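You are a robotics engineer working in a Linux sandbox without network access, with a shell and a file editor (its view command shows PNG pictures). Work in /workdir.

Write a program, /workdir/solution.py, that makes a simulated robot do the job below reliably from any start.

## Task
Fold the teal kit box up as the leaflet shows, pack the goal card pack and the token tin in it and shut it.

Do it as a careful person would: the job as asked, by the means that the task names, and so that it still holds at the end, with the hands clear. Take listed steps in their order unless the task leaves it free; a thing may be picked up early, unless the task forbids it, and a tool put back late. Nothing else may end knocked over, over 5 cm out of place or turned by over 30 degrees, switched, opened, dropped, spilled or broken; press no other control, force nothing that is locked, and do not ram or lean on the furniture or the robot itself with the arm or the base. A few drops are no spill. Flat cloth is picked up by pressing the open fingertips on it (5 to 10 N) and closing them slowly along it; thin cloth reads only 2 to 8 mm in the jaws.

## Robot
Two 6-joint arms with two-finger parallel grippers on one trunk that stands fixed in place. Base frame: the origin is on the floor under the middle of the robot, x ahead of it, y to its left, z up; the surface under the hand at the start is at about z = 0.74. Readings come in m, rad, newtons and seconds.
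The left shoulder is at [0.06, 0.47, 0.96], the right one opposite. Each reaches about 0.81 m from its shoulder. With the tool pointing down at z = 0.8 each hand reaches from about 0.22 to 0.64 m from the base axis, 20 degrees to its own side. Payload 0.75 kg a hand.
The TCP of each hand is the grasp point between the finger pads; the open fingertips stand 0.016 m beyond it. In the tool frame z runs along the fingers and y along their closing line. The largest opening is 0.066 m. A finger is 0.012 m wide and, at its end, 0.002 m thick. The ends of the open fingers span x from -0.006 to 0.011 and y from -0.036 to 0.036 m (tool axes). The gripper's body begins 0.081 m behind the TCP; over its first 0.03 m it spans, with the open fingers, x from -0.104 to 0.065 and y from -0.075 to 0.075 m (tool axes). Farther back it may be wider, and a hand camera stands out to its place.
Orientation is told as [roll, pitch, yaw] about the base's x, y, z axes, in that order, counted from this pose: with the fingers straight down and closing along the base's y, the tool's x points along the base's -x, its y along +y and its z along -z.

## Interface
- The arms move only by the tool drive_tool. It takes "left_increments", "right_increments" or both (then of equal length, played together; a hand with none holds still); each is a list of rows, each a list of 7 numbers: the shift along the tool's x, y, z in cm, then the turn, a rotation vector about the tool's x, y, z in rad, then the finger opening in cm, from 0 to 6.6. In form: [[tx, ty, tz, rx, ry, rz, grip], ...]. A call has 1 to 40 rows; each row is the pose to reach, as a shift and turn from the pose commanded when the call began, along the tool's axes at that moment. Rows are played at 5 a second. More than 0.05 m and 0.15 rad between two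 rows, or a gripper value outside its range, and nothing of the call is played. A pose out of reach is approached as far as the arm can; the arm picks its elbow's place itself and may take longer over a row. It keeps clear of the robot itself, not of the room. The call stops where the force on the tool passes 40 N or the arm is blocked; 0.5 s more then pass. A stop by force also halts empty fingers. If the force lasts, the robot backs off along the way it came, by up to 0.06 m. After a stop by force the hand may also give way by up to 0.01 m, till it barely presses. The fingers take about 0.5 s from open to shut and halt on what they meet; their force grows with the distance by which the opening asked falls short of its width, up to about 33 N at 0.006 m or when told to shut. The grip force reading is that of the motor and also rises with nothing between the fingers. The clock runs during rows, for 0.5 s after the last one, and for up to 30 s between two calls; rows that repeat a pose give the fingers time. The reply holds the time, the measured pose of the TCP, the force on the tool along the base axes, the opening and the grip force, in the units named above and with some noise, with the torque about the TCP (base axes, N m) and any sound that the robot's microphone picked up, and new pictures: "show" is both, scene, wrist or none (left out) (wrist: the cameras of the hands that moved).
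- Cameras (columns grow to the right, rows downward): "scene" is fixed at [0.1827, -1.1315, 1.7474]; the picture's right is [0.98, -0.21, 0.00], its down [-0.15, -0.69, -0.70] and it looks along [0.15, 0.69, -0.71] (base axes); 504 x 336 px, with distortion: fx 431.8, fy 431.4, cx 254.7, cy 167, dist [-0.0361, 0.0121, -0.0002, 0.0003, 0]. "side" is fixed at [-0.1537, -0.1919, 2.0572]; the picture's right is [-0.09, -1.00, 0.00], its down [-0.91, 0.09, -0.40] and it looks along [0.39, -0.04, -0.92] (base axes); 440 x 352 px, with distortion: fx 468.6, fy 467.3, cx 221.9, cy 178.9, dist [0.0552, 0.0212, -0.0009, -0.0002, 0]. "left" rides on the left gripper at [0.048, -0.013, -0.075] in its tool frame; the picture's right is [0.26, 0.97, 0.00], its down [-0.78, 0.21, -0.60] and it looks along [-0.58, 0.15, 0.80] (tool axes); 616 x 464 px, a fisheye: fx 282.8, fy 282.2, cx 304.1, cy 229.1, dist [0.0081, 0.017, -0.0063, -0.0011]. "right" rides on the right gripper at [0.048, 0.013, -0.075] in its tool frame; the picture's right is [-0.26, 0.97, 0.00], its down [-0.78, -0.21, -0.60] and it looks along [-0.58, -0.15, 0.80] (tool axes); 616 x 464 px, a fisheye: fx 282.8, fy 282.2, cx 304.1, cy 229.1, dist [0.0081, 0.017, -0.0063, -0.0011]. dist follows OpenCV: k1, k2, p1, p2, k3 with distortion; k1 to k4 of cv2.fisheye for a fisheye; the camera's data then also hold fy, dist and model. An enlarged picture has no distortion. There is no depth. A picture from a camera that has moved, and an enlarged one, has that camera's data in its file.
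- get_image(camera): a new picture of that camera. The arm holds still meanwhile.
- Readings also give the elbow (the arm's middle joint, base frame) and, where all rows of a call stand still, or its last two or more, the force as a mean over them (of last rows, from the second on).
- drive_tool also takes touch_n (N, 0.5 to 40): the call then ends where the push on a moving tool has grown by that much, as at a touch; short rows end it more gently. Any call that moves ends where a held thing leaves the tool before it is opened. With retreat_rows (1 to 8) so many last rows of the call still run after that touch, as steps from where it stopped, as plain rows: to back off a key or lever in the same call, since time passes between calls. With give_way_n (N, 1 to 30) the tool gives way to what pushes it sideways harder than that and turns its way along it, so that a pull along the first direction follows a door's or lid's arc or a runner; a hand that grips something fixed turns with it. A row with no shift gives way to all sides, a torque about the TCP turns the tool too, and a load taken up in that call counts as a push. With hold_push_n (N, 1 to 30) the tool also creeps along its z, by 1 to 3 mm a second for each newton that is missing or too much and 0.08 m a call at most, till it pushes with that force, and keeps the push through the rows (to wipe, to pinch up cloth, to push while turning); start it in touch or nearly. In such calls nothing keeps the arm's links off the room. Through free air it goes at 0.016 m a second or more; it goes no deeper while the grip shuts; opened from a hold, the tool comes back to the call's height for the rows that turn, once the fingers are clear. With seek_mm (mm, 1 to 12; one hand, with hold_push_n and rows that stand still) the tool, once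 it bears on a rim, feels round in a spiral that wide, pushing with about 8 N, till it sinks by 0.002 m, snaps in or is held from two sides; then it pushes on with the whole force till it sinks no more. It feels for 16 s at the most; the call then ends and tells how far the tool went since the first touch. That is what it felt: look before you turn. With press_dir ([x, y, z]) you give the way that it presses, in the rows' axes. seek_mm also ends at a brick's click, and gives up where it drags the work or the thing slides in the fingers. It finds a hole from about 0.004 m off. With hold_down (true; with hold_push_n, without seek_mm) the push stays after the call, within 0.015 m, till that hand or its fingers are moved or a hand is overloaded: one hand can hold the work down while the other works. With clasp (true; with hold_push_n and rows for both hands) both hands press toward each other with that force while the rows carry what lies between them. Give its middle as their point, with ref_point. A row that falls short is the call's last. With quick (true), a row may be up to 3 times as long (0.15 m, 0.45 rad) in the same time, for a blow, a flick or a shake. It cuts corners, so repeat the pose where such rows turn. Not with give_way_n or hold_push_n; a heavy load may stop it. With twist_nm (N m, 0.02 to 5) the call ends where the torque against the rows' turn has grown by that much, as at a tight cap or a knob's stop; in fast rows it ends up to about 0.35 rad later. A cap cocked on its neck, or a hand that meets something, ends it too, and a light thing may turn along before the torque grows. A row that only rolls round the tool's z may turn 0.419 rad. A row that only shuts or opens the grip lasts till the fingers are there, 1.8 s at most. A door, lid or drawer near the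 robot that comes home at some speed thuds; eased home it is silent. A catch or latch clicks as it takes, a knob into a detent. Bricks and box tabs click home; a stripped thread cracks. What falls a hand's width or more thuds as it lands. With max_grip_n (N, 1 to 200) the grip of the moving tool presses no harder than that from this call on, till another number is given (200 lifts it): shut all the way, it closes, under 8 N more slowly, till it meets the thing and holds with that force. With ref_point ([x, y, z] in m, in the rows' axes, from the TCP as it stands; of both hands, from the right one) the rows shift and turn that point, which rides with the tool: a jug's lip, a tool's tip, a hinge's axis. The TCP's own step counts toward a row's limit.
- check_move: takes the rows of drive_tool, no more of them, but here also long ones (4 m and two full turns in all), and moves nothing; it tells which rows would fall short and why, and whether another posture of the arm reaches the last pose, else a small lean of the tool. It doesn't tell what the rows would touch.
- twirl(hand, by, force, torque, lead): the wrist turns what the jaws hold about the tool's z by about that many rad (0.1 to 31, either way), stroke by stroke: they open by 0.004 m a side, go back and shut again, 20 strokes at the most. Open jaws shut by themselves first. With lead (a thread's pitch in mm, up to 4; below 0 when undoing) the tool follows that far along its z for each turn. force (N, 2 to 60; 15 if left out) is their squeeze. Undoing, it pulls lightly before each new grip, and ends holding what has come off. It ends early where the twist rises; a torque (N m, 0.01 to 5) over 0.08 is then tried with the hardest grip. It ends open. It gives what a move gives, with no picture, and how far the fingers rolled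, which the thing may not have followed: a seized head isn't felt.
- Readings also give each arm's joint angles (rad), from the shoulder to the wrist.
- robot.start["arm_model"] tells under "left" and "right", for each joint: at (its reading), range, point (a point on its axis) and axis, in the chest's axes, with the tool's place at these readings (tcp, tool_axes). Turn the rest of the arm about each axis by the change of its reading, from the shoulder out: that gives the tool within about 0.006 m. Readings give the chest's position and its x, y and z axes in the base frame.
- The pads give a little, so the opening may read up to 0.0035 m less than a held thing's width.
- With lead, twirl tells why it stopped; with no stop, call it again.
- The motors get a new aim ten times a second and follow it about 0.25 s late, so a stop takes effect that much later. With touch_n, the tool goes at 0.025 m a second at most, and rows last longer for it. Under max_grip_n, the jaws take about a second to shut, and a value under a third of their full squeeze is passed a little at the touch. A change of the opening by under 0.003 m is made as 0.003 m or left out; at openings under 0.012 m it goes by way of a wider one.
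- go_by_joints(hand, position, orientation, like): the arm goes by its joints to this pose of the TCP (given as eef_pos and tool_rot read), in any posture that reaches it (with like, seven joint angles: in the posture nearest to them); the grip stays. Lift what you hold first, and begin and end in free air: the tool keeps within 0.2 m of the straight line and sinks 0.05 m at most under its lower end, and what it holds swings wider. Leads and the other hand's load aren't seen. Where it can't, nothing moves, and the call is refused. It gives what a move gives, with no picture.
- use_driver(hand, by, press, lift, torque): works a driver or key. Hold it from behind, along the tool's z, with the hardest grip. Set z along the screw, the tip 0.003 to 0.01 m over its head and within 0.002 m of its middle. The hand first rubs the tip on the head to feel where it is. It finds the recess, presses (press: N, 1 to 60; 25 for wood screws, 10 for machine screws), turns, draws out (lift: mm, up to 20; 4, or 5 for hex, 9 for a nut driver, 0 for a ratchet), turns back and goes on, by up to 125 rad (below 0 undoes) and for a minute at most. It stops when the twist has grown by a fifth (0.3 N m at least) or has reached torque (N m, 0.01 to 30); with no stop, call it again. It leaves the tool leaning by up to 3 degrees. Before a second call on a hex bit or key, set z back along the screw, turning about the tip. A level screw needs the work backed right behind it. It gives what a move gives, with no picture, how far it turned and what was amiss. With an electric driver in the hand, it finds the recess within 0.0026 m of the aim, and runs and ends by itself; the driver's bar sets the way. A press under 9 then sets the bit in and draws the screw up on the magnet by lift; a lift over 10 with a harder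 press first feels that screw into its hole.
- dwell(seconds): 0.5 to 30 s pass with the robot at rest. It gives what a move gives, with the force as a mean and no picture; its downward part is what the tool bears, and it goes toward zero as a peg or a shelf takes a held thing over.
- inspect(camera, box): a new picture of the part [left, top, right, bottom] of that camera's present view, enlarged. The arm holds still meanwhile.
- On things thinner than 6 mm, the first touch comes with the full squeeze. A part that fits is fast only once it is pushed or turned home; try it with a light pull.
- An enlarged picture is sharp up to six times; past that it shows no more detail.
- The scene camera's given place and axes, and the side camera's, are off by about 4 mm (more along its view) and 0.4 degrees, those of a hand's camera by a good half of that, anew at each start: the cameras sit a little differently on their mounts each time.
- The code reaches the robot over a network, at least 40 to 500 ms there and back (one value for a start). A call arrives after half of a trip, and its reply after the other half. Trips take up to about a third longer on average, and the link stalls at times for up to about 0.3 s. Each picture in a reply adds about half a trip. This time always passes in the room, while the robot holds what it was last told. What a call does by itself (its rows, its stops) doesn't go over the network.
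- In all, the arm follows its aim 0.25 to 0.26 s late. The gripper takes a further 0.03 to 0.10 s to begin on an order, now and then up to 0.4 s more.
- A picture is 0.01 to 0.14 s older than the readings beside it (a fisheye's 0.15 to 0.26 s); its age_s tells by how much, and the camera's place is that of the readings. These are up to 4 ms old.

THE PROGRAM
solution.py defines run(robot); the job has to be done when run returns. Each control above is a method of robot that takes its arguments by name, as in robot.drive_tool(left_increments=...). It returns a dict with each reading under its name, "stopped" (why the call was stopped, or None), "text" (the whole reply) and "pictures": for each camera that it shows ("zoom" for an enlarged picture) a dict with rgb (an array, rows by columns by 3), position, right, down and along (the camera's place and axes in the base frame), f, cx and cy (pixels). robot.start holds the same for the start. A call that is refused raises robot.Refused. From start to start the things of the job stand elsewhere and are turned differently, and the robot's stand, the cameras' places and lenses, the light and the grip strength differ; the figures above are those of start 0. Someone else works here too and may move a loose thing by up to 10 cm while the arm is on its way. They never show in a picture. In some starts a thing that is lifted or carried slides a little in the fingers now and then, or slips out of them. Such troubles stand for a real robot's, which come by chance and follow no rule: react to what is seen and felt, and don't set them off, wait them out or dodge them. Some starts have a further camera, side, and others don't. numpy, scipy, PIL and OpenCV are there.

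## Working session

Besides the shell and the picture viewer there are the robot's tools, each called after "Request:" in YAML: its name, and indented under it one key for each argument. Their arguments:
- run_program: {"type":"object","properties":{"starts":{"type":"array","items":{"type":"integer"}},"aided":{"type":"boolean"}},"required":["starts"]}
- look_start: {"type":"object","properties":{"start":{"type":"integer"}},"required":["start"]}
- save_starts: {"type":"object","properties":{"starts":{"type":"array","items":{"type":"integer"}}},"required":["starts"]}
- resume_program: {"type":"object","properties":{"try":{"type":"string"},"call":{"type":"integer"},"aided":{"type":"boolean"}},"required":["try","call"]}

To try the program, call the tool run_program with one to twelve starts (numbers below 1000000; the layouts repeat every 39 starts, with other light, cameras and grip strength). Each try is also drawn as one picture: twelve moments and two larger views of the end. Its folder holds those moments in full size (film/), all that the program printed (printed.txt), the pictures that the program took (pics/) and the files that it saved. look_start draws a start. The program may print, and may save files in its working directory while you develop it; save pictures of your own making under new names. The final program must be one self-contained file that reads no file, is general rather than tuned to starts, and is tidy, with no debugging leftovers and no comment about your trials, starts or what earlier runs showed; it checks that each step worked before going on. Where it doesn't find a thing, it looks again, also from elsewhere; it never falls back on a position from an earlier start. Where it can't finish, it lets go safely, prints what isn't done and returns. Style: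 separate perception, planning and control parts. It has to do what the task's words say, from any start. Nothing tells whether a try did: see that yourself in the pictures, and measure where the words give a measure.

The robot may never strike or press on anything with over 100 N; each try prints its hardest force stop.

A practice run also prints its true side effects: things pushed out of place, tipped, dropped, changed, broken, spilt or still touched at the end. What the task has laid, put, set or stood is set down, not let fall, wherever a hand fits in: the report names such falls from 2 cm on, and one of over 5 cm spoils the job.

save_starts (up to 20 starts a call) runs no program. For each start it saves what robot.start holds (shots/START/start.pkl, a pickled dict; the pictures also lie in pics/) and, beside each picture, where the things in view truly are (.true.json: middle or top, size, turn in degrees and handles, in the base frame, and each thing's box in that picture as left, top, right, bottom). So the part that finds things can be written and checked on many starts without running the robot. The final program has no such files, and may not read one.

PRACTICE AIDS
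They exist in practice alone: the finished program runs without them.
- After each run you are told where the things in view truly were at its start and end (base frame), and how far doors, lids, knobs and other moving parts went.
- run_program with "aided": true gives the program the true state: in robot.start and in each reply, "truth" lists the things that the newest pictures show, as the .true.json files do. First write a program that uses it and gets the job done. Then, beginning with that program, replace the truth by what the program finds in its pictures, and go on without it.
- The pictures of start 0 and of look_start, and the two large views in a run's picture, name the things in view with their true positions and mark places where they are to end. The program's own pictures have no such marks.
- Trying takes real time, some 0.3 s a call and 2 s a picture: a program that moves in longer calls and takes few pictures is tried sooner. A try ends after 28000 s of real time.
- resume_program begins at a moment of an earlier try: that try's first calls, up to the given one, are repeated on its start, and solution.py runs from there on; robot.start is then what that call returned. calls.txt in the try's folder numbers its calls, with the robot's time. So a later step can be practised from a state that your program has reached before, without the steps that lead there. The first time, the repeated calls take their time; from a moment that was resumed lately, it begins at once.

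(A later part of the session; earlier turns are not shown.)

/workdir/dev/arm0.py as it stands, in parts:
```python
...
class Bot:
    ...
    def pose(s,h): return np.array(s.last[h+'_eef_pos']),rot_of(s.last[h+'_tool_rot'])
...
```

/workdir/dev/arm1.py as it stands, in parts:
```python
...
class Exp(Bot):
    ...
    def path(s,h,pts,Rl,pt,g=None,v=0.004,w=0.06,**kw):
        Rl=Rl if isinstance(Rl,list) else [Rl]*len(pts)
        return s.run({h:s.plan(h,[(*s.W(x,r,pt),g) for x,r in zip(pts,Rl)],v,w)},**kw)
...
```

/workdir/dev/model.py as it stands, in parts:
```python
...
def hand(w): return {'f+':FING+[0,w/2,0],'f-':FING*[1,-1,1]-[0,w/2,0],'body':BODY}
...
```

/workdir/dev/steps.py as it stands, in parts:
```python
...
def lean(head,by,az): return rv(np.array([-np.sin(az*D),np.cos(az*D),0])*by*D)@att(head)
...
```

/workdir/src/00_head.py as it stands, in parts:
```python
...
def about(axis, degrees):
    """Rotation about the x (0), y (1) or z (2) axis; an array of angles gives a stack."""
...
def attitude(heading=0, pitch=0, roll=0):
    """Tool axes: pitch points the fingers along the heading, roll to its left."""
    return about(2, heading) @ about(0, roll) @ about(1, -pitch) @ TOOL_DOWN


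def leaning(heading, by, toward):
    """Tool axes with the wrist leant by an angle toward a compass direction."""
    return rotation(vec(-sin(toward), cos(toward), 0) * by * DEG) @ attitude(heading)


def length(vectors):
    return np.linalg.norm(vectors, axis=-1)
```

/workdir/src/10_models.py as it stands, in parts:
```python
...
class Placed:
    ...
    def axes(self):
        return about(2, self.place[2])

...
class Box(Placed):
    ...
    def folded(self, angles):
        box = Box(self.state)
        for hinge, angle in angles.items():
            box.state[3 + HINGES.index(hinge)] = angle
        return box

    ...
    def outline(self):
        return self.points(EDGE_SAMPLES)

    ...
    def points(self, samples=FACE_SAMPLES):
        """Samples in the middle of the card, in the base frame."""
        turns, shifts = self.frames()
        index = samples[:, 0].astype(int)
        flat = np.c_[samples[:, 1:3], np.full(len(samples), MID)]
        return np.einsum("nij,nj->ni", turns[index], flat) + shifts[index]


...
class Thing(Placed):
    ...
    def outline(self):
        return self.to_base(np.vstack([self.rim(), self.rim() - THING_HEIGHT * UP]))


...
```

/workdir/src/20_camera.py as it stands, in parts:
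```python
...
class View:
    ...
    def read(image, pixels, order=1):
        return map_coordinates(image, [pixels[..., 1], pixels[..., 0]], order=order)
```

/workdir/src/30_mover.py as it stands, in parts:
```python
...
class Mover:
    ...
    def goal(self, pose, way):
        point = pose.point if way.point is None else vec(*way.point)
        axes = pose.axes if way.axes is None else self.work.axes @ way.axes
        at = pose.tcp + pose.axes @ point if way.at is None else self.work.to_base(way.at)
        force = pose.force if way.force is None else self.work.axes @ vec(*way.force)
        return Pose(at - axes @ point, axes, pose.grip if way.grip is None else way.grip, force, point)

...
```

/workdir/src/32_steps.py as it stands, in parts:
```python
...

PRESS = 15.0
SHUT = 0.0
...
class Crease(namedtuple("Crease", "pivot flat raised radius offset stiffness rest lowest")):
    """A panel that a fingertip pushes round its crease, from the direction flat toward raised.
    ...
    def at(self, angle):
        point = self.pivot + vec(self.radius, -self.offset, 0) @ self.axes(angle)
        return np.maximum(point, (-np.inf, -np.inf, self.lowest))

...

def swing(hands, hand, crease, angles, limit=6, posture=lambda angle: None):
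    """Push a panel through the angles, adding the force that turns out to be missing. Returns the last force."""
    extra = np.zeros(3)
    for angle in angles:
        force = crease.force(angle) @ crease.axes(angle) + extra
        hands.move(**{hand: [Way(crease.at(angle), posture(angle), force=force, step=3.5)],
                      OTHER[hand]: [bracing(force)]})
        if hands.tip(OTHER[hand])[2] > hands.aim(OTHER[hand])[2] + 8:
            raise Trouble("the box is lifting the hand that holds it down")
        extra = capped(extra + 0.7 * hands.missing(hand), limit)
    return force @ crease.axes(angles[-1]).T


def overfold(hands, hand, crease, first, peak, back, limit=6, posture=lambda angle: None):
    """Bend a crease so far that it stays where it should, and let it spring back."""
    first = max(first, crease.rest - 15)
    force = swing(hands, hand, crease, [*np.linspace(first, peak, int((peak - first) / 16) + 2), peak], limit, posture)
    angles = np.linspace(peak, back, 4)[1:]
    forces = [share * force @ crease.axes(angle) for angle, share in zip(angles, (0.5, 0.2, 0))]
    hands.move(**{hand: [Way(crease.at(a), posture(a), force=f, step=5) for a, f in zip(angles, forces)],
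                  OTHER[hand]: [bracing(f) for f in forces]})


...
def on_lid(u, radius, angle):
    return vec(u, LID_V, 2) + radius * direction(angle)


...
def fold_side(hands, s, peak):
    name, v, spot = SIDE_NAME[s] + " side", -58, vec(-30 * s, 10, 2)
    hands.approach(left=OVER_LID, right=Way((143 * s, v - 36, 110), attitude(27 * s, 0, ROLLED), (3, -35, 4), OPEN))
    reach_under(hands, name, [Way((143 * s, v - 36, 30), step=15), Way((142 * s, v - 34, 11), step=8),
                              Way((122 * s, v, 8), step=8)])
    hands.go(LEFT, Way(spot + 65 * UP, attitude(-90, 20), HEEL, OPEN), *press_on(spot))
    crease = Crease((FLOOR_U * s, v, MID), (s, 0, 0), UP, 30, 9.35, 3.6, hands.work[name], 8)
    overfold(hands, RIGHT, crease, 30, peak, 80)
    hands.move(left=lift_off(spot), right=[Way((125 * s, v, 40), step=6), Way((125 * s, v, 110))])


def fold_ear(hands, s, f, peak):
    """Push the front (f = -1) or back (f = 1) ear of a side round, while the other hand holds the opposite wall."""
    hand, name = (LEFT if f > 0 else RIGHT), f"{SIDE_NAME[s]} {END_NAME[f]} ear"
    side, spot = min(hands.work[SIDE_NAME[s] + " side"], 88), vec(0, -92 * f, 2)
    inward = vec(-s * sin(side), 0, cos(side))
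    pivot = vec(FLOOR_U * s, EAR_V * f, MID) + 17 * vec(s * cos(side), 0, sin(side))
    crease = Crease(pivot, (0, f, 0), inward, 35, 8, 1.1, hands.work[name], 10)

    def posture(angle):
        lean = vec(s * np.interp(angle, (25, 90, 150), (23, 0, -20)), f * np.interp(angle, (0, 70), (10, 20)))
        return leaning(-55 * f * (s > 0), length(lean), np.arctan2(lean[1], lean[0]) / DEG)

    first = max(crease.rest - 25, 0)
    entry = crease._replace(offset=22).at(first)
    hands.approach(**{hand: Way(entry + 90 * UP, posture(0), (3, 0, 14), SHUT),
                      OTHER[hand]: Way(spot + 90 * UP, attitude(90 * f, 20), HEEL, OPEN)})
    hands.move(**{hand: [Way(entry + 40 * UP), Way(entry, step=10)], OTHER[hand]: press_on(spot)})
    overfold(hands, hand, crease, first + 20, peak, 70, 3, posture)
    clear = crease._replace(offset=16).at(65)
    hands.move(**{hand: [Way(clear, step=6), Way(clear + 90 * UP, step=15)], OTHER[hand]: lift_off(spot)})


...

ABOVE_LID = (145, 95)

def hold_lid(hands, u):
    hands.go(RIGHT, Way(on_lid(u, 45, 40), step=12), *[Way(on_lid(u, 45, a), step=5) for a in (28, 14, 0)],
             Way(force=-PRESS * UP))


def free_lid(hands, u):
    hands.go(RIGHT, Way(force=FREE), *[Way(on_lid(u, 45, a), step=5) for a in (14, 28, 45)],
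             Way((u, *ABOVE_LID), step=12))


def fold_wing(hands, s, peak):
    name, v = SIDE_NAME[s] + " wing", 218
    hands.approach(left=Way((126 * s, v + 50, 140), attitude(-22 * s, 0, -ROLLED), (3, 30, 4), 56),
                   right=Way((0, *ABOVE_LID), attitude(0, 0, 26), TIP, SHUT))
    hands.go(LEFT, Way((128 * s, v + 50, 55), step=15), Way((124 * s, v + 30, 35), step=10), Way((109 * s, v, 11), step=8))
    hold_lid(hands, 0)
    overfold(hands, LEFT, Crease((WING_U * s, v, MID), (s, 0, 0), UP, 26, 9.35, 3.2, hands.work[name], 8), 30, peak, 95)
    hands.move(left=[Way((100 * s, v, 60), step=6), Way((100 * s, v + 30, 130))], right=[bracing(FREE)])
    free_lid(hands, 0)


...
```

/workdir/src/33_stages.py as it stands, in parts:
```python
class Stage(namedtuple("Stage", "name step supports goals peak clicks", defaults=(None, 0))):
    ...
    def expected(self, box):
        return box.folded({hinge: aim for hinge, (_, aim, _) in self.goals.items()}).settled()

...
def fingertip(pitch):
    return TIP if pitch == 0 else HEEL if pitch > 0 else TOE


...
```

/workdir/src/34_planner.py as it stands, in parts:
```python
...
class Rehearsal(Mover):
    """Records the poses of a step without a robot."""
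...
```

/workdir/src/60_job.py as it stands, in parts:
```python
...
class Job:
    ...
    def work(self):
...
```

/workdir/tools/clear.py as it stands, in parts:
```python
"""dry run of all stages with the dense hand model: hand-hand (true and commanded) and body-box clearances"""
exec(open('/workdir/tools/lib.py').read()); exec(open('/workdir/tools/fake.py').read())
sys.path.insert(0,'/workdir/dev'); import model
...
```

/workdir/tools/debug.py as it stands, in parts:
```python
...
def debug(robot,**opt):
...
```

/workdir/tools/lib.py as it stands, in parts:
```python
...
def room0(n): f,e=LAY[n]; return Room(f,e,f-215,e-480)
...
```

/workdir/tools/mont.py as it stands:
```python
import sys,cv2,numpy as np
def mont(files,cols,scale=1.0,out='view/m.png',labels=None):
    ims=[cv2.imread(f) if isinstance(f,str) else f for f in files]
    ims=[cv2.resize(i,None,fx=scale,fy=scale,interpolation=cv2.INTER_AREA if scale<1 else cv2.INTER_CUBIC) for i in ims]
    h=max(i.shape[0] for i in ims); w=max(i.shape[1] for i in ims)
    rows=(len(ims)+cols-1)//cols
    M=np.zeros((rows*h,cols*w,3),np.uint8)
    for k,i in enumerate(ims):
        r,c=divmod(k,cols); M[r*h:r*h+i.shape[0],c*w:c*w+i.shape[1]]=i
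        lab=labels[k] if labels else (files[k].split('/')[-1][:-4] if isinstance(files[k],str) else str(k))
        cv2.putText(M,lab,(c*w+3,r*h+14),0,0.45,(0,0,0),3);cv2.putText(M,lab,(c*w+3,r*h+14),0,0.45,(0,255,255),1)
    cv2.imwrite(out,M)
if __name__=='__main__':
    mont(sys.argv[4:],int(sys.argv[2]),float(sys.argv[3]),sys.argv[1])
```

```bash
cd /workdir; cat runs/071_start2/out.txt | cut -c1-200
```

```text
    890.4 l(-126 268 140)e(1 0 0)f(0 0 0)w56 F(6 0 -3)g0 r(10 170 110)e(1 1 0)f(0 0 0)w0 F(-3 -12 0)g26 Nw=1 lid=30 (343 -81 -13 z0 t0)
    894.7 l(-112 218 11)e(2 -1 2)f(0 0 0)w56 F(-3 3 3)g0 Nw=1 lid=30 (343 -81 -13 z0 t0)
    899.5 r(10 190 2)e(3 3 7)f(0 0 0)w0 F(-5 -13 8)g25 Nw=4 lid=19 (355 -75 -11 z40 t17)
    901.5 r(10 190 2)e(3 3 7)f(0 0 0)w0 F(-2 -12 6)g25 l(-112 218 11)e(3 -1 0)f(0 0 0)w56 F(-3 2 0)g1 Nw=4 lid=19 (356 -75 -11 z40 t17)
    903.5 r(10 190 2)e(3 3 6)f(0 0 -8)w0 F(1 2 11)g26 l(-112 218 11)e(2 -1 0)f(0 0 0)w56 F(-3 1 -1)g1 Nw=7 lid=19 (358 -74 -11 z43 t18)
    905.5 r(10 190 2)e(2 1 3)f(0 0 -15)w0 F(-2 -4 16)g25 l(-112 218 11)e(0 -3 -2)f(0 0 0)w57 F(-2 1 -4)g2 Nw=13 lid=19 (358 -76 -10 z41 t18)
    907.5 r(10 190 2)e(2 0 1)f(0 0 -22)w0 F(-1 -1 19)g25 l(-112 218 11)e(-1 -3 -3)f(0 0 0)w57 F(-1 -1 -4)g2 Nw=27 lid=19 (358 -79 -9 z36 t17)
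    909.2 r(10 190 2)e(1 -2 -1)f(0 0 -22)w0 F(0 -1 20)g25 l(-112 218 14)e(-4 -3 -5)f(0 0 3)w56 F(3 -2 -13)g2 Nw=29 lid=18 (358 -80 -9 z35 t17)
    911.0 r(10 190 2)e(1 -2 -1)f(0 0 -22)w0 F(0 -1 20)g25 l(-112 218 17)e(-5 -3 -4)f(0 0 3)w57 F(2 -2 -15)g2 Nw=33 lid=18 (358 -80 -9 z35 t17)
    912.8 r(10 190 2)e(1 -2 -1)f(0 0 -22)w0 F(0 -1 20)g25 l(-112 218 20)e(-5 -2 -4)f(0 0 3)w56 F(1 -1 -15)g2 Nw=37 lid=18 (358 -80 -9 z35 t17)
    914.6 r(10 190 2)e(1 -2 -1)f(0 0 -22)w0 F(0 0 20)g26 l(-112 218 23)e(-5 -2 -3)f(0 0 3)w56 F(3 -2 -14)g2 Nw=42 lid=18 (358 -80 -9 z35 t17)
    916.4 r(10 190 2)e(1 -2 -1)f(0 0 -22)w0 F(-1 -1 22)g25 l(-112 218 26)e(-4 -1 -3)f(0 0 3)w56 F(2 -1 -15)g2 Nw=47 lid=18 (358 -80 -9 z35 t17)
    918.2 r(10 190 2)e(1 -2 -1)f(0 0 -22)w0 F(0 1 20)g25 l(-112 218 29)e(-4 -1 -1)f(0 0 3)w56 F(2 0 -10)g1 Nw=50 lid=18 (358 -80 -9 z35 t17)
DONE
t 918 wall 47 cpu 4 calls 27
```

```bash
cd /workdir; python3 - <<'E'
import sys; sys.path.insert(0,'/workdir/tools'); from sub import sub
f='src/32_steps.py'
sub(f,'PRESS = 15.0','PRESS = 21.0')
sub(f,'ABOVE_LID = (145, 95)','ABOVE_LID = (170, 115)')
sub(f,"""    hands.go(RIGHT, Way(on_lid(u, 45, 40), step=12), *[Way(on_lid(u, 45, a), step=5) for a in (28, 14, 0)],
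             Way(force=-PRESS * UP))""","""    hands.go(RIGHT, Way(on_lid(u, 78, 40), step=12), *[Way(on_lid(u, 78, a), step=6) for a in (28, 14, 0)],
             Way(force=-PRESS * UP))""")
sub(f,"*[Way(on_lid(u, 45, a), step=5) for a in (14, 28, 45)]","*[Way(on_lid(u, 78, a), step=7) for a in (14, 28, 45)]")
sub(f,'Way((109 * s, v, 11), step=8))','Way((111 * s, v, 11), step=8))')
sub(f,'UP, 26, 9.35, 3.2, hands.work[name], 8), 30, peak, 95)','UP, 28, 9.35, 3.8, hands.work[name], 11), 35, peak, 95)')
E
python3 tools/clear.py 0 1 2 9 10 11; sed -i 's/-58, vec(-30 \* s, 10, 2)/-58, vec(-10 * s, 20, 2)/' src/32_steps.py;  python3 tools/clear.py 0 1 2
```

```text
1 raise the far side [320.  38. -24.] 42s {'r-table': (17, 2, 13), 'hands': (17, 14, 2)}
2 raise the near side [418.  24.  12.] 41s {'r-table': (17, 2, 13), 'cmd': (10, 13, 0), 'at': ['-110 -25 -97', '-17 47 -24', '-25 -61 116'], 'hands': (17, 14, 2)}
9 turn in the near wing [ 362. -116.  -12.] 39s {'l-table': (16, 3, 0), 'cmd': (0, 9, 2), 'at': ['-1 -30 -13', '15 75 -83', '-39 214 93'], 'hands': (5, 13, 0), 'l-box': (9, 12, 2)}
10 turn in the far wing [ 348. -116.    6.] 36s {'l-table': (16, 3, 0), 'cmd': (1, 9, 2), 'at': ['1 -28 15', '-15 40 -74', '28 171 76'], 'hands': (4, 12, 2), 'l-box': (9, 12, 2)}
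11 turn in the flap [ 348. -116.    6.] 33s {}
1 raise the far side [306.  38. -18.] 42s {'r-table': (17, 2, 13), 'cmd': (8, 12, 2), 'at': ['-102 25 -97', '21 48 -21', '15 -42 124']}
2 raise the near side [418.  24.  12.] 41s {'r-table': (17, 2, 13), 'cmd': (2, 10, 2), 'at': ['-110 -25 -97', '-13 45 -13', '-37 -51 118']}
```

```bash
cd /workdir; cat tools/holder.py | head -50; cat tools/maps.py; cat tools/par.sh
```

```text
import sys; sys.path.insert(0,'/workdir/dev')
from arm2 import *
st=pickle.load(open('/workdir/shots/0/start.pkl','rb'))
K={h:Kin(st['arm_model'][h],np.array([0,0,.96])) for h in(L,Rt)}
def solve(h,c,yaw,at,R,pt,head=None):
    Rb=Rz(yaw*D); Rw=Rb@R; p=np.array([*c,.74])+Rb@np.array(at)/1000-Rw@np.array(pt)/1000
    sh=K[h].pt[1]; w=p-Rw[:,2]*.2; j1=np.arctan2(w[1]-sh[1],w[0]-sh[0])
    if head is None: head=np.degrees(np.arctan2(-Rw[1,0],-Rw[0,0]))
    q=K[h].ik(p,Rw,[j1,.6,.9,0,1.6,j1-head*D]); ok=np.linalg.norm(K[h].fk(q)[0]-p)<1e-3 and q[2]>.1
    m=np.minimum(q-K[h].rng[:,0],K[h].rng[:,1]-q).min()/D
    return q,(min(m,abs(q[4])/D-12) if ok else -99)
def cloud(at,R,pt,w,part=None):
    x=model.hand(w); P=np.vstack(list(x.values())) if part is None else x[part]
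    return (P-np.array(pt))@R.T+at
def earpath(s,f,head,top=142,r=30,h=30,sa=86):
    a=np.array([s*np.cos(sa*D),0,np.sin(sa*D)]); H=np.array([s*84,f*68.2,1.35])+a*h; out=[]
    for t in np.linspace(0,top,9):
        Q=rv(a*s*f*t*D); out.append((H+Q@[0,f*r,0],Q@Ry(s*(90-sa)*D)@att(head),head+s*f*t))
    return out
if __name__=='__main__':
    c=(0.365,0.04); T=model.frames({'lid':30,'left side':82,'right side':82})
    for s,f,head in((1,-1,90),(-1,-1,-90),(1,1,-90),(-1,1,90)):
        h=Rt if f<0 else L; o=L if f<0 else Rt; path=earpath(s,f,head)
        print('ear',s,f,'margin',[round(solve(h,c,0,a,R,(3,0,10),hd)[1]) for a,R,hd in path])
        tree=model.cKDTree(np.vstack([cloud(a,R,(3,0,10),3)[::3] for a,R,_ in path])); res=[]
        for u in(-40,0,40):
          for v in(30,55,95):
            for hd in(-90,-45,0,45,90,135,180):
              for ln in(20,30,40):
                for az in(60,90,120):
                    R=rv(np.array([-np.sin(-f*az*D),np.cos(-f*az*D),0])*ln*D)@att(hd*f); at=np.array([u,-f*v,2.])
                    X=cloud(at,R,(3,0,16),0)[::4]; d=tree.query(X,distance_upper_bound=60)[0].min()
                    if d<20: continue
                    B=cloud(at,R,(3,0,16),0,'body')[::2]; dp=min(min(model.pdist(B,T,k) for k in T),B[:,2].min())
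                    F=X[X[:,2]>25]; dp=min(dp,*[model.pdist(F,T,k) for k in T if 'side' in k or 'ear' in k])
                    if dp<14: continue
                    m=solve(o,c,0,at,R,(3,0,16),hd*f)[1]
                    if m>6: res.append((round(min(d,60,dp*2)),round(min(d,60)),round(dp),round(m),u,-f*v,hd*f,ln,-f*az))
        for r in sorted(res,reverse=True)[:7]: print('  ',r)
"""best margin of each stage in each layout (no things)"""
exec(open('/workdir/tools/lib.py').read())
for n in map(int,sys.argv[1:]):
    P=Planner(room0(n)); th=things0(n)
    print(n,LAY[n],' '.join('%d/%d'%(P.maps[s.name].max(),P.margins(s,th).max()) for s in STAGES))
export OMP_NUM_THREADS=1 OPENBLAS_NUM_THREADS=1; (python $1 0 1 2 3 4 5 6 7 8 9 > /tmp/a.txt 2>&1 & python $1 10 11 12 13 14 15 16 17 18 19 > /tmp/b.txt 2>&1; wait); cat /tmp/a.txt /tmp/b.txt
```

```bash
cd /workdir; cat > tools/wing_holder.py <<'E'
exec(open('/workdir/tools/lib.py').read())
sys.path.insert(0,'/workdir/dev'); import model
def cloud(p,part=None):
    x=model.hand(p.grip); return (np.vstack(list(x.values())) if part is None else x[part])@p.axes.T+p.tcp
box=Box()
for st in STAGES[:9]: box=st.expected(box)
# tipped box walls
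b=box.folded({'lid':18}); P=np.vstack([b.points(),b.outline()])-(0,LID_V,TABLE); P=P@about(0,-18).T+(0,LID_V,TABLE); W=cKDTree(P[P[:,2]>TABLE+6])
room=room0(0)
for s in(-1,1):
    r=Rehearsal(box); fold_wing(r,s,185); L=r.poses[LEFT]
    T=cKDTree(np.vstack([cloud(p)[::3] for p in L[::2]])); C=cKDTree(np.vstack([cloud(p)[::3]+LEAD*p.force for p in L[::2]]))
    res=[]
    for ang in [(0,0,26),(0,0,33),(0,0,40),(0,10*s,30),(0,-10*s,30),(90,25,0),(90,32,0),(60,28,0),(120,28,0),(45,20,20),(-45,-20,20),(30,15,25),(-30,-15,25)]:
      for u in(-10,0,10):
        for v in(175,183,190):
            way=Way((u,v,2),attitude(*ang),fingertip(ang[1]),SHUT); p=r.goal(r.pose[RIGHT],way); X=cloud(p)[::2]
            d=T.query(X,distance_upper_bound=50)[0].min(); dc=min(C.query(X+(0,0,-k),distance_upper_bound=50)[0].min() for k in(0,20)); db=W.query(cloud(p,'body'),distance_upper_bound=50)[0].min()
            res.append((round(min(d,dc+4,db,50)),round(min(d,50)),round(min(dc,50)),round(min(db,50)),ang,u,v))
    print(s)
    for v in(175,183,190): print(' ',*[x for x in sorted(res,reverse=True) if x[-1]==v][:4])
E
python3 tools/wing_holder.py
```

```text
-1
  (17, 18, 13, 18, (0, 0, 33), 0, 175) (14, 14, 10, 18, (0, -10, 30), -10, 175) (12, 21, 8, 13, (0, 0, 26), 10, 175) (10, 19, 6, 11, (90, 25, 0), 10, 175)
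  (12, 24, 10, 12, (120, 28, 0), 10, 183) (11, 12, 7, 17, (0, 0, 33), 0, 183) (8, 18, 4, 11, (0, 0, 26), 10, 183) (8, 16, 13, 8, (0, 0, 40), 0, 183)
  (9, 20, 5, 18, (120, 28, 0), 10, 190) (8, 11, 7, 8, (0, 0, 40), 0, 190) (7, 20, 11, 7, (0, 0, 40), 10, 190) (7, 18, 4, 7, (0, 0, 33), 10, 190)
1
  (16, 17, 12, 18, (0, 0, 33), 0, 175) (13, 14, 9, 18, (0, 10, 30), 10, 175) (11, 19, 7, 13, (0, 0, 26), -10, 175) (10, 18, 11, 10, (60, 28, 0), 0, 175)
  (12, 21, 10, 12, (60, 28, 0), -10, 183) (10, 11, 6, 17, (0, 0, 33), 0, 183) (8, 16, 12, 8, (0, 0, 40), 0, 183) (8, 14, 4, 16, (60, 28, 0), 0, 183)
  (10, 18, 6, 18, (60, 28, 0), -10, 190) (8, 10, 6, 8, (0, 0, 40), 0, 190) (7, 18, 10, 7, (0, 0, 40), -10, 190) (7, 16, 3, 12, (90, 32, 0), -10, 190)
```

```bash
cd /workdir; python3 - <<'E'
import sys; sys.path.insert(0,'/workdir/tools'); from sub import sub
f='src/32_steps.py'
s=open(f).read()
s=s.replace('on_lid(u, 78,','on_lid(u, 61,').replace('ABOVE_LID = (170, 115)','ABOVE_LID = (155, 105)').replace('attitude(0, 0, 26), TIP, SHUT','attitude(0, 0, 32), TIP, SHUT')
s=s.replace('-58, vec(-10 * s, 20, 2)','-58, vec(-22 * s, 22, 2)')
open(f,'w').write(s)
E
python3 tools/clear.py 0 1 2 3 4 5 6 9 10 11 | cut -c1-250; python3 tools/clear.py 1 1 2 9 10 11 | cut -c1-250
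```

```text
1 raise the far side [306.  38. -18.] 42s {'r-table': (17, 2, 13)}
2 raise the near side [418.  24.  12.] 41s {'r-table': (17, 2, 13), 'cmd': (8, 12, 0), 'at': ['-110 -24 -97', '-13 45 -13', '-28 -52 114']}
3 turn in the far back ear [348.  -4.   6.] 33s {}
4 turn in the near back ear [432. -46.   0.] 32s {'cmd': (16, 13, 0)}
5 turn in the far front ear [334.  24.  -6.] 32s {}
6 turn in the near front ear [432.  52.   0.] 31s {'cmd': (14, 12, 0)}
9 turn in the near wing [ 432. -130.    0.] 40s {'l-table': (16, 3, 0), 'cmd': (2, 8, 2), 'at': ['7 -28 13', '15 75 -74', '-38 191 83'], 'l-box': (9, 12, 2)}
10 turn in the far wing [ 348. -130.    6.] 36s {'l-table': (16, 3, 0), 'cmd': (5, 9, 0), 'at': ['9 -34 4', '-15 74 -73', '23 177 94'], 'l-box': (9, 12, 2), 'hands': (16, 12, 2)}
11 turn in the flap [ 348. -130.    6.] 32s {'r-box': (2, 12, 2)}
1 raise the far side [306.  52. -18.] 42s {'r-table': (17, 2, 13), 'cmd': (18, 13, 0)}
2 raise the near side [418.  52.  12.] 41s {'r-table': (17, 2, 13), 'cmd': (9, 11, 2), 'at': ['-110 -24 -97', '-13 45 -13', '-29 -53 116']}
9 turn in the near wing [376. -88. -12.] 38s {'l-table': (16, 3, 0), 'cmd': (2, 9, 0), 'at': ['9 -31 13', '15 74 -73', '-42 189 84'], 'l-box': (9, 12, 2)}
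10 turn in the far wing [320. -32.   0.] 36s {'l-table': (16, 3, 0), 'cmd': (6, 8, 2), 'at': ['9 -31 13', '-14 75 -74', '34 173 85'], 'l-box': (9, 12, 2), 'hands': (16, 12, 2)}
11 turn in the flap [320. -32.   0.] 31s {'r-box': (2, 12, 2)}
```

```bash
cd /workdir; python3 - <<'E'
import sys; sys.path.insert(0,'/workdir/tools'); from sub import sub
f='src/32_steps.py'
s=open(f).read()
s=s.replace('posture=lambda angle: None','posture=lambda angle: Way()')
s=s.replace('[Way(crease.at(angle), posture(angle), force=force, step=3.5)]','[posture(angle)._replace(at=crease.at(angle), force=force, step=3.5)]')
s=s.replace('[Way(crease.at(a), posture(a), force=f, step=5) for a, f in zip(angles, forces)]','[posture(a)._replace(at=crease.at(a), force=f, step=5) for a, f in zip(angles, forces)]')
s=s.replace('return leaning(-55 * f * (s > 0), length(lean), np.arctan2(lean[1], lean[0]) / DEG)','return Way(axes=leaning(-55 * f * (s > 0), length(lean), np.arctan2(lean[1], lean[0]) / DEG))')
s=s.replace('Way(entry + 90 * UP, posture(0), (3, 0, 14), SHUT)','Way(entry + 90 * UP, posture(0).axes, (3, 0, 14), SHUT)')
s=s.replace('''    name, v = SIDE_NAME[s] + " wing", 218
''','''    def posture(angle):
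        """The upper finger comes down once the wing has passed it, which leaves room for the other hand."""
        grip = np.interp(angle, (80, 110), (56, 40))
        return Way(point=(3, grip / 2 + 2, 4), grip=grip)

    name, v = SIDE_NAME[s] + " wing", 218
''')
s=s.replace('''    overfold(hands, LEFT, Crease((WING_U * s, v, MID), (s, 0, 0), UP, 28, 9.35, 3.8, hands.work[name], 11), 35, peak, 95)
''','''    crease = Crease((WING_U * s, v, MID), (s, 0, 0), UP, 28, 9.35, 3.8, hands.work[name], 11)
    overfold(hands, LEFT, crease, 35, peak, 95, 6, posture)
''')
open(f,'w').write(s)
E
python3 tools/clear.py 0 9 10 | cut -c1-250; python3 tools/clear.py 1 9 10 | cut -c1-250
cat > solution.py <<'E'
exec(open('/workdir/tools/debug.py').read())
def run(robot): debug(robot, truth_angles=True, resume='068_start2', stop=12, verbose=(9,), watch=['lid'], forces=1, camera='scene')
E
```

```text
9 turn in the near wing [ 432. -130.    0.] 39s {'l-table': (13, 13, 0), 'cmd': (7, 7, 1), 'at': ['-1 -26 13', '15 75 -74', '-38 191 83'], 'l-box': (9, 12, 2)}
10 turn in the far wing [ 348. -130.    6.] 36s {'l-table': (13, 13, 0), 'cmd': (18, 7, 1), 'l-box': (9, 12, 2)}
9 turn in the near wing [376. -88. -12.] 37s {'l-table': (13, 13, 0), 'cmd': (8, 6, 2), 'at': ['-2 -27 15', '15 75 -78', '-39 186 89'], 'l-box': (9, 12, 2)}
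10 turn in the far wing [320. -32.   0.] 36s {'l-table': (13, 13, 0), 'cmd': (18, 7, 1), 'l-box': (9, 12, 2)}
```

Request:
resume_program:
  try: "068_start2"
  call: 262
  aided: true

```text
start 2: the program ran to its end; ended at 933 s after 76 calls; force stops 0; side effects: none; picture: runs/072_start2/film.png
truly, at the start (base frame, m): teal kit box middle [0.32, 0.034, 0.741], turned -37.0 degrees; goal card pack middle [0.571, -0.126, 0.749], turned -87.0 degrees; teal kit box inside top [0.321, 0.035, 0.743], turned -37.0 degrees; token tin middle [0.547, -0.004, 0.749], turned -156.0 degrees; teal kit box right front ear middle [0.346, -0.106, 0.741], turned to -0.0 degrees (shut 90.0, open 0.0); teal kit box right side middle [0.404, -0.03, 0.741], turned to 0.0 degrees (shut 90.0, open 0.0); teal kit box front wall middle [0.263, -0.041, 0.741], turned to -0.0 degrees (shut 90.0, open 0.0); teal kit box wall top middle [0.248, -0.06, 0.741], turned to -0.0 degrees (shut 90.0, open 0.0); teal kit box inner wall middle [0.234, -0.08, 0.741], turned to 0.0 degrees (shut 90.0, open 0.0); teal kit box back wall middle [0.376, 0.108, 0.741], turned to -0.0 degrees (shut 90.0, open 0.0); teal kit box left back ear middle [0.291, 0.171, 0.741], turned to 0.0 degrees (shut 90.0, open 0.0); teal kit box right back ear middle [0.459, 0.044, 0.741], turned to 0.0 degrees (shut 90.0, open 0.0); teal kit box left side middle [0.235, 0.098, 0.741], turned to 0.0 degrees (shut 90.0, open 0.0); teal kit box lid middle [0.429, 0.179, 0.741], turned to -0.0 degrees (shut 90.0, open 0.0); teal kit box left lid wing middle [0.354, 0.238, 0.741], turned to 0.0 degrees (shut 90.0, open 0.0); teal kit box right lid wing middle [0.507, 0.123, 0.741], turned to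 0.0 degrees (shut 90.0, open 0.0)
truly, at the end (base frame, m): teal kit box middle [0.344, -0.116, 0.742], turned 6.0 degrees; goal card pack middle [0.571, -0.126, 0.749], turned -87.0 degrees; teal kit box inside top [0.344, -0.114, 0.743], turned 6.0 degrees; token tin middle [0.547, -0.004, 0.749], turned -156.0 degrees; teal kit box wall top middle [0.351, -0.185, 0.785], turned to 79.7 degrees (shut 90.0, open 0.0); teal kit box right lid wing middle [0.405, 0.065, 0.78], turned to 96.1 degrees (shut 90.0, open 0.0); teal kit box lid flap middle [0.321, 0.125, 0.804], turned to 59.9 degrees (shut 90.0, open 0.0); teal kit box front wall middle [0.351, -0.188, 0.763], turned to 89.4 degrees (shut 90.0, open 0.0); teal kit box inner wall middle [0.351, -0.181, 0.765], turned to 99.2 degrees (shut 90.0, open 0.0); teal kit box right front ear middle [0.408, -0.179, 0.764], turned to 89.5 degrees (shut 90.0, open 0.0); teal kit box lid middle [0.327, 0.06, 0.764], turned to 20.9 degrees (shut 90.0, open 0.0); teal kit box right back ear middle [0.398, -0.042, 0.764], turned to 89.0 degrees (shut 90.0, open 0.0); teal kit box left front ear middle [0.294, -0.19, 0.763], turned to 89.5 degrees (shut 90.0, open 0.0); teal kit box left lid wing middle [0.251, 0.05, 0.78], turned to 100.5 degrees (shut 90.0, open 0.0); teal kit box back wall middle [0.335, -0.023, 0.742], turned to -1.3 degrees (shut 90.0, open 0.0); teal kit box left back ear middle [0.277, -0.048, 0.764], turned to 76.5 degrees (shut 90.0, open 0.0)
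truly, parts that move: teal kit box right front ear turns from 90 (shut) to 0 (open) degrees: -0 at the start, -19.8 to 152.2 on the way, 89.5 at the end; teal kit box right side turns from 90 (shut) to 0 (open) degrees: 0 at the start, 0 to 144 on the way, 88.8 at the end; teal kit box front wall turns from 90 (shut) to 0 (open) degrees: -0 at the start, -2.9 to 90.7 on the way, 89.4 at the end; teal kit box wall top turns from 90 (shut) to 0 (open) degrees: -0 at the start, -0.1 to 80.7 on the way, 79.7 at the end; teal kit box inner wall turns from 90 (shut) to 0 (open) degrees: 0 at the start, 0 to 125.3 on the way, 99.2 at the end; teal kit box back wall turns from 90 (shut) to 0 (open) degrees: -0 at the start, -2.6 to 3.6 on the way, -1.3 at the end; teal kit box left back ear turns from 90 (shut) to 0 (open) degrees: 0 at the start, -23.3 to 160.1 on the way, 76.5 at the end; teal kit box right back ear turns from 90 (shut) to 0 (open) degrees: 0 at the start, -21.6 to 163.8 on the way, 89 at the end
```

```bash
cd /workdir; cat runs/072_start2/out.txt | cut -c1-180 | head -40
```

```text
9 turn in the near wing
  act m25 more 0
    776.2 l(-126 268 140)e(-1 -3 1)f(0 0 0)w56 F(6 -1 -3)g0 r(0 155 105)e(2 2 0)f(0 0 0)w0 F(-3 -9 1)g26 Nw=0 lid=23 (363 -74 -11 z1 t0)
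    780.6 l(-111 218 11)e(-1 -2 1)f(0 0 0)w56 F(-3 3 3)g0 Nw=0 lid=23 (363 -74 -11 z1 t0)
    785.5 r(0 176 2)e(1 0 1)f(0 0 -21)w0 F(1 8 17)g25 Nw=22 lid=19 (376 -71 -7 z35 t17)
    787.1 l(-108 218 11)e(-6 -4 -3)f(2 0 3)w57 F(-8 0 -2)g3 r(0 176 2)e(1 0 0)f(-1 0 -21)w0 F(2 3 18)g25 Nw=36 lid=19 (376 -71 -7 z36 t18)
    788.9 l(-105 218 17)e(0 -3 -1)f(4 1 4)w56 F(-7 -1 -13)g2 r(0 176 2)e(1 -1 -1)f(-2 -1 -21)w0 F(5 9 17)g26 Nw=68 lid=19 (376 -71 -7 z36 t18)
    790.9 l(-100 218 23)e(8 0 5)f(4 3 6)w56 F(-6 0 -5)g0 r(0 176 2)e(1 -1 -1)f(-2 -2 -21)w0 F(1 2 18)g25 Nw=105 lid=19 (376 -71 -7 z36 t18)
    792.9 l(-93 218 27)e(10 2 4)f(3 4 3)w55 F(-6 -1 -4)g0 r(0 176 2)e(0 -1 -1)f(-1 -2 -21)w0 F(4 11 18)g25 Nw=118 lid=19 (376 -71 -7 z36 t18)
    794.6 l(-86 218 30)e(6 5 1)f(2 4 1)w47 F(-8 1 5)g0 r(0 176 2)e(0 -1 -1)f(-1 -2 -21)w0 F(2 5 18)g24 Nw=125 lid=19 (376 -71 -7 z36 t18)
    796.6 l(-78 218 31)e(5 5 -1)f(1 3 -1)w39 F(-7 1 4)g0 r(0 176 2)e(0 -2 -1)f(-1 -1 -21)w0 F(0 2 19)g25 Nw=135 lid=19 (376 -71 -7 z36 t18)
    798.6 l(-71 218 29)e(1 5 -3)f(1 2 -3)w39 F(-6 1 6)g0 r(0 176 2)e(0 -2 -1)f(0 -1 -21)w0 F(3 9 19)g25 Nw=143 lid=19 (376 -71 -7 z36 t18)
    800.6 l(-63 218 26)e(-1 3 -5)f(0 1 -4)w39 F(-6 2 6)g0 r(0 176 2)e(0 -2 -1)f(0 -1 -21)w0 F(-1 -2 19)g25 Nw=155 lid=19 (376 -71 -7 z36 t18)
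    802.6 l(-58 218 21)e(-4 1 -5)f(-1 1 -4)w39 F(-5 2 5)g0 r(0 176 2)e(0 -2 -1)f(0 0 -21)w0 F(2 7 20)g25 Nw=165 lid=19 (376 -71 -7 z36 t18)
    804.8 l(-53 218 15)e(-6 0 -3)f(-2 0 -4)w39 F(-6 3 8)g0 r(0 176 2)e(0 -2 -1)f(1 0 -21)w0 F(1 7 21)g25 Nw=172 lid=19 (376 -71 -7 z36 t18)
    806.3 l(-53 218 15)e(-4 -1 -3)f(0 -1 -4)w39 F(-5 1 7)g0 r(0 176 2)e(0 -2 -1)f(0 0 -21)w0 F(-1 -4 20)g25 Nw=172 lid=19 (376 -71 -7 z36 t18)
    809.5 l(-86 218 30)e(-1 -3 -1)f(0 0 0)w47 F(4 -1 -5)g0 r(0 176 2)e(0 -2 -1)f(0 0 -21)w0 F(0 1 21)g25 Nw=110 lid=19 (376 -71 -7 z36 t18)
    813.1 l(-100 248 130)e(-2 -2 0)f(0 0 0)w47 F(4 -2 -4)g0 r(0 176 2)e(0 -2 -1)f(0 0 -21)w0 F(0 1 22)g25 Nw=100 lid=19 (376 -71 -7 z36 t18)
    817.9 r(0 155 105)e(0 3 4)f(0 0 0)w0 F(2 6 -4)g25 Nw=100 lid=21 (375 -76 -7 z1 t0)
  825 see (374 -76 -7) moved (11 -1 4) true(375 -76 -7 z1 t0) Nw=102/100 n892
10 turn in the far wing
  slide to (348 -116 6)
  849 see (347 -115 6) moved (-1 1 0) true(348 -116 7 z1 t0) n732
  act m28 more 0
  893 see (345 -115 5) moved (-2 1 -1) true(346 -117 6 z1 t0) Fw=96/96 n717
11 turn in the flap
  act m35 more 0
  932 see (344 -115 5) moved (-2 1 0) true(344 -116 6 z1 t0) flap=60/59 n722
t 932 wall 180 cpu 8 calls 76
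```

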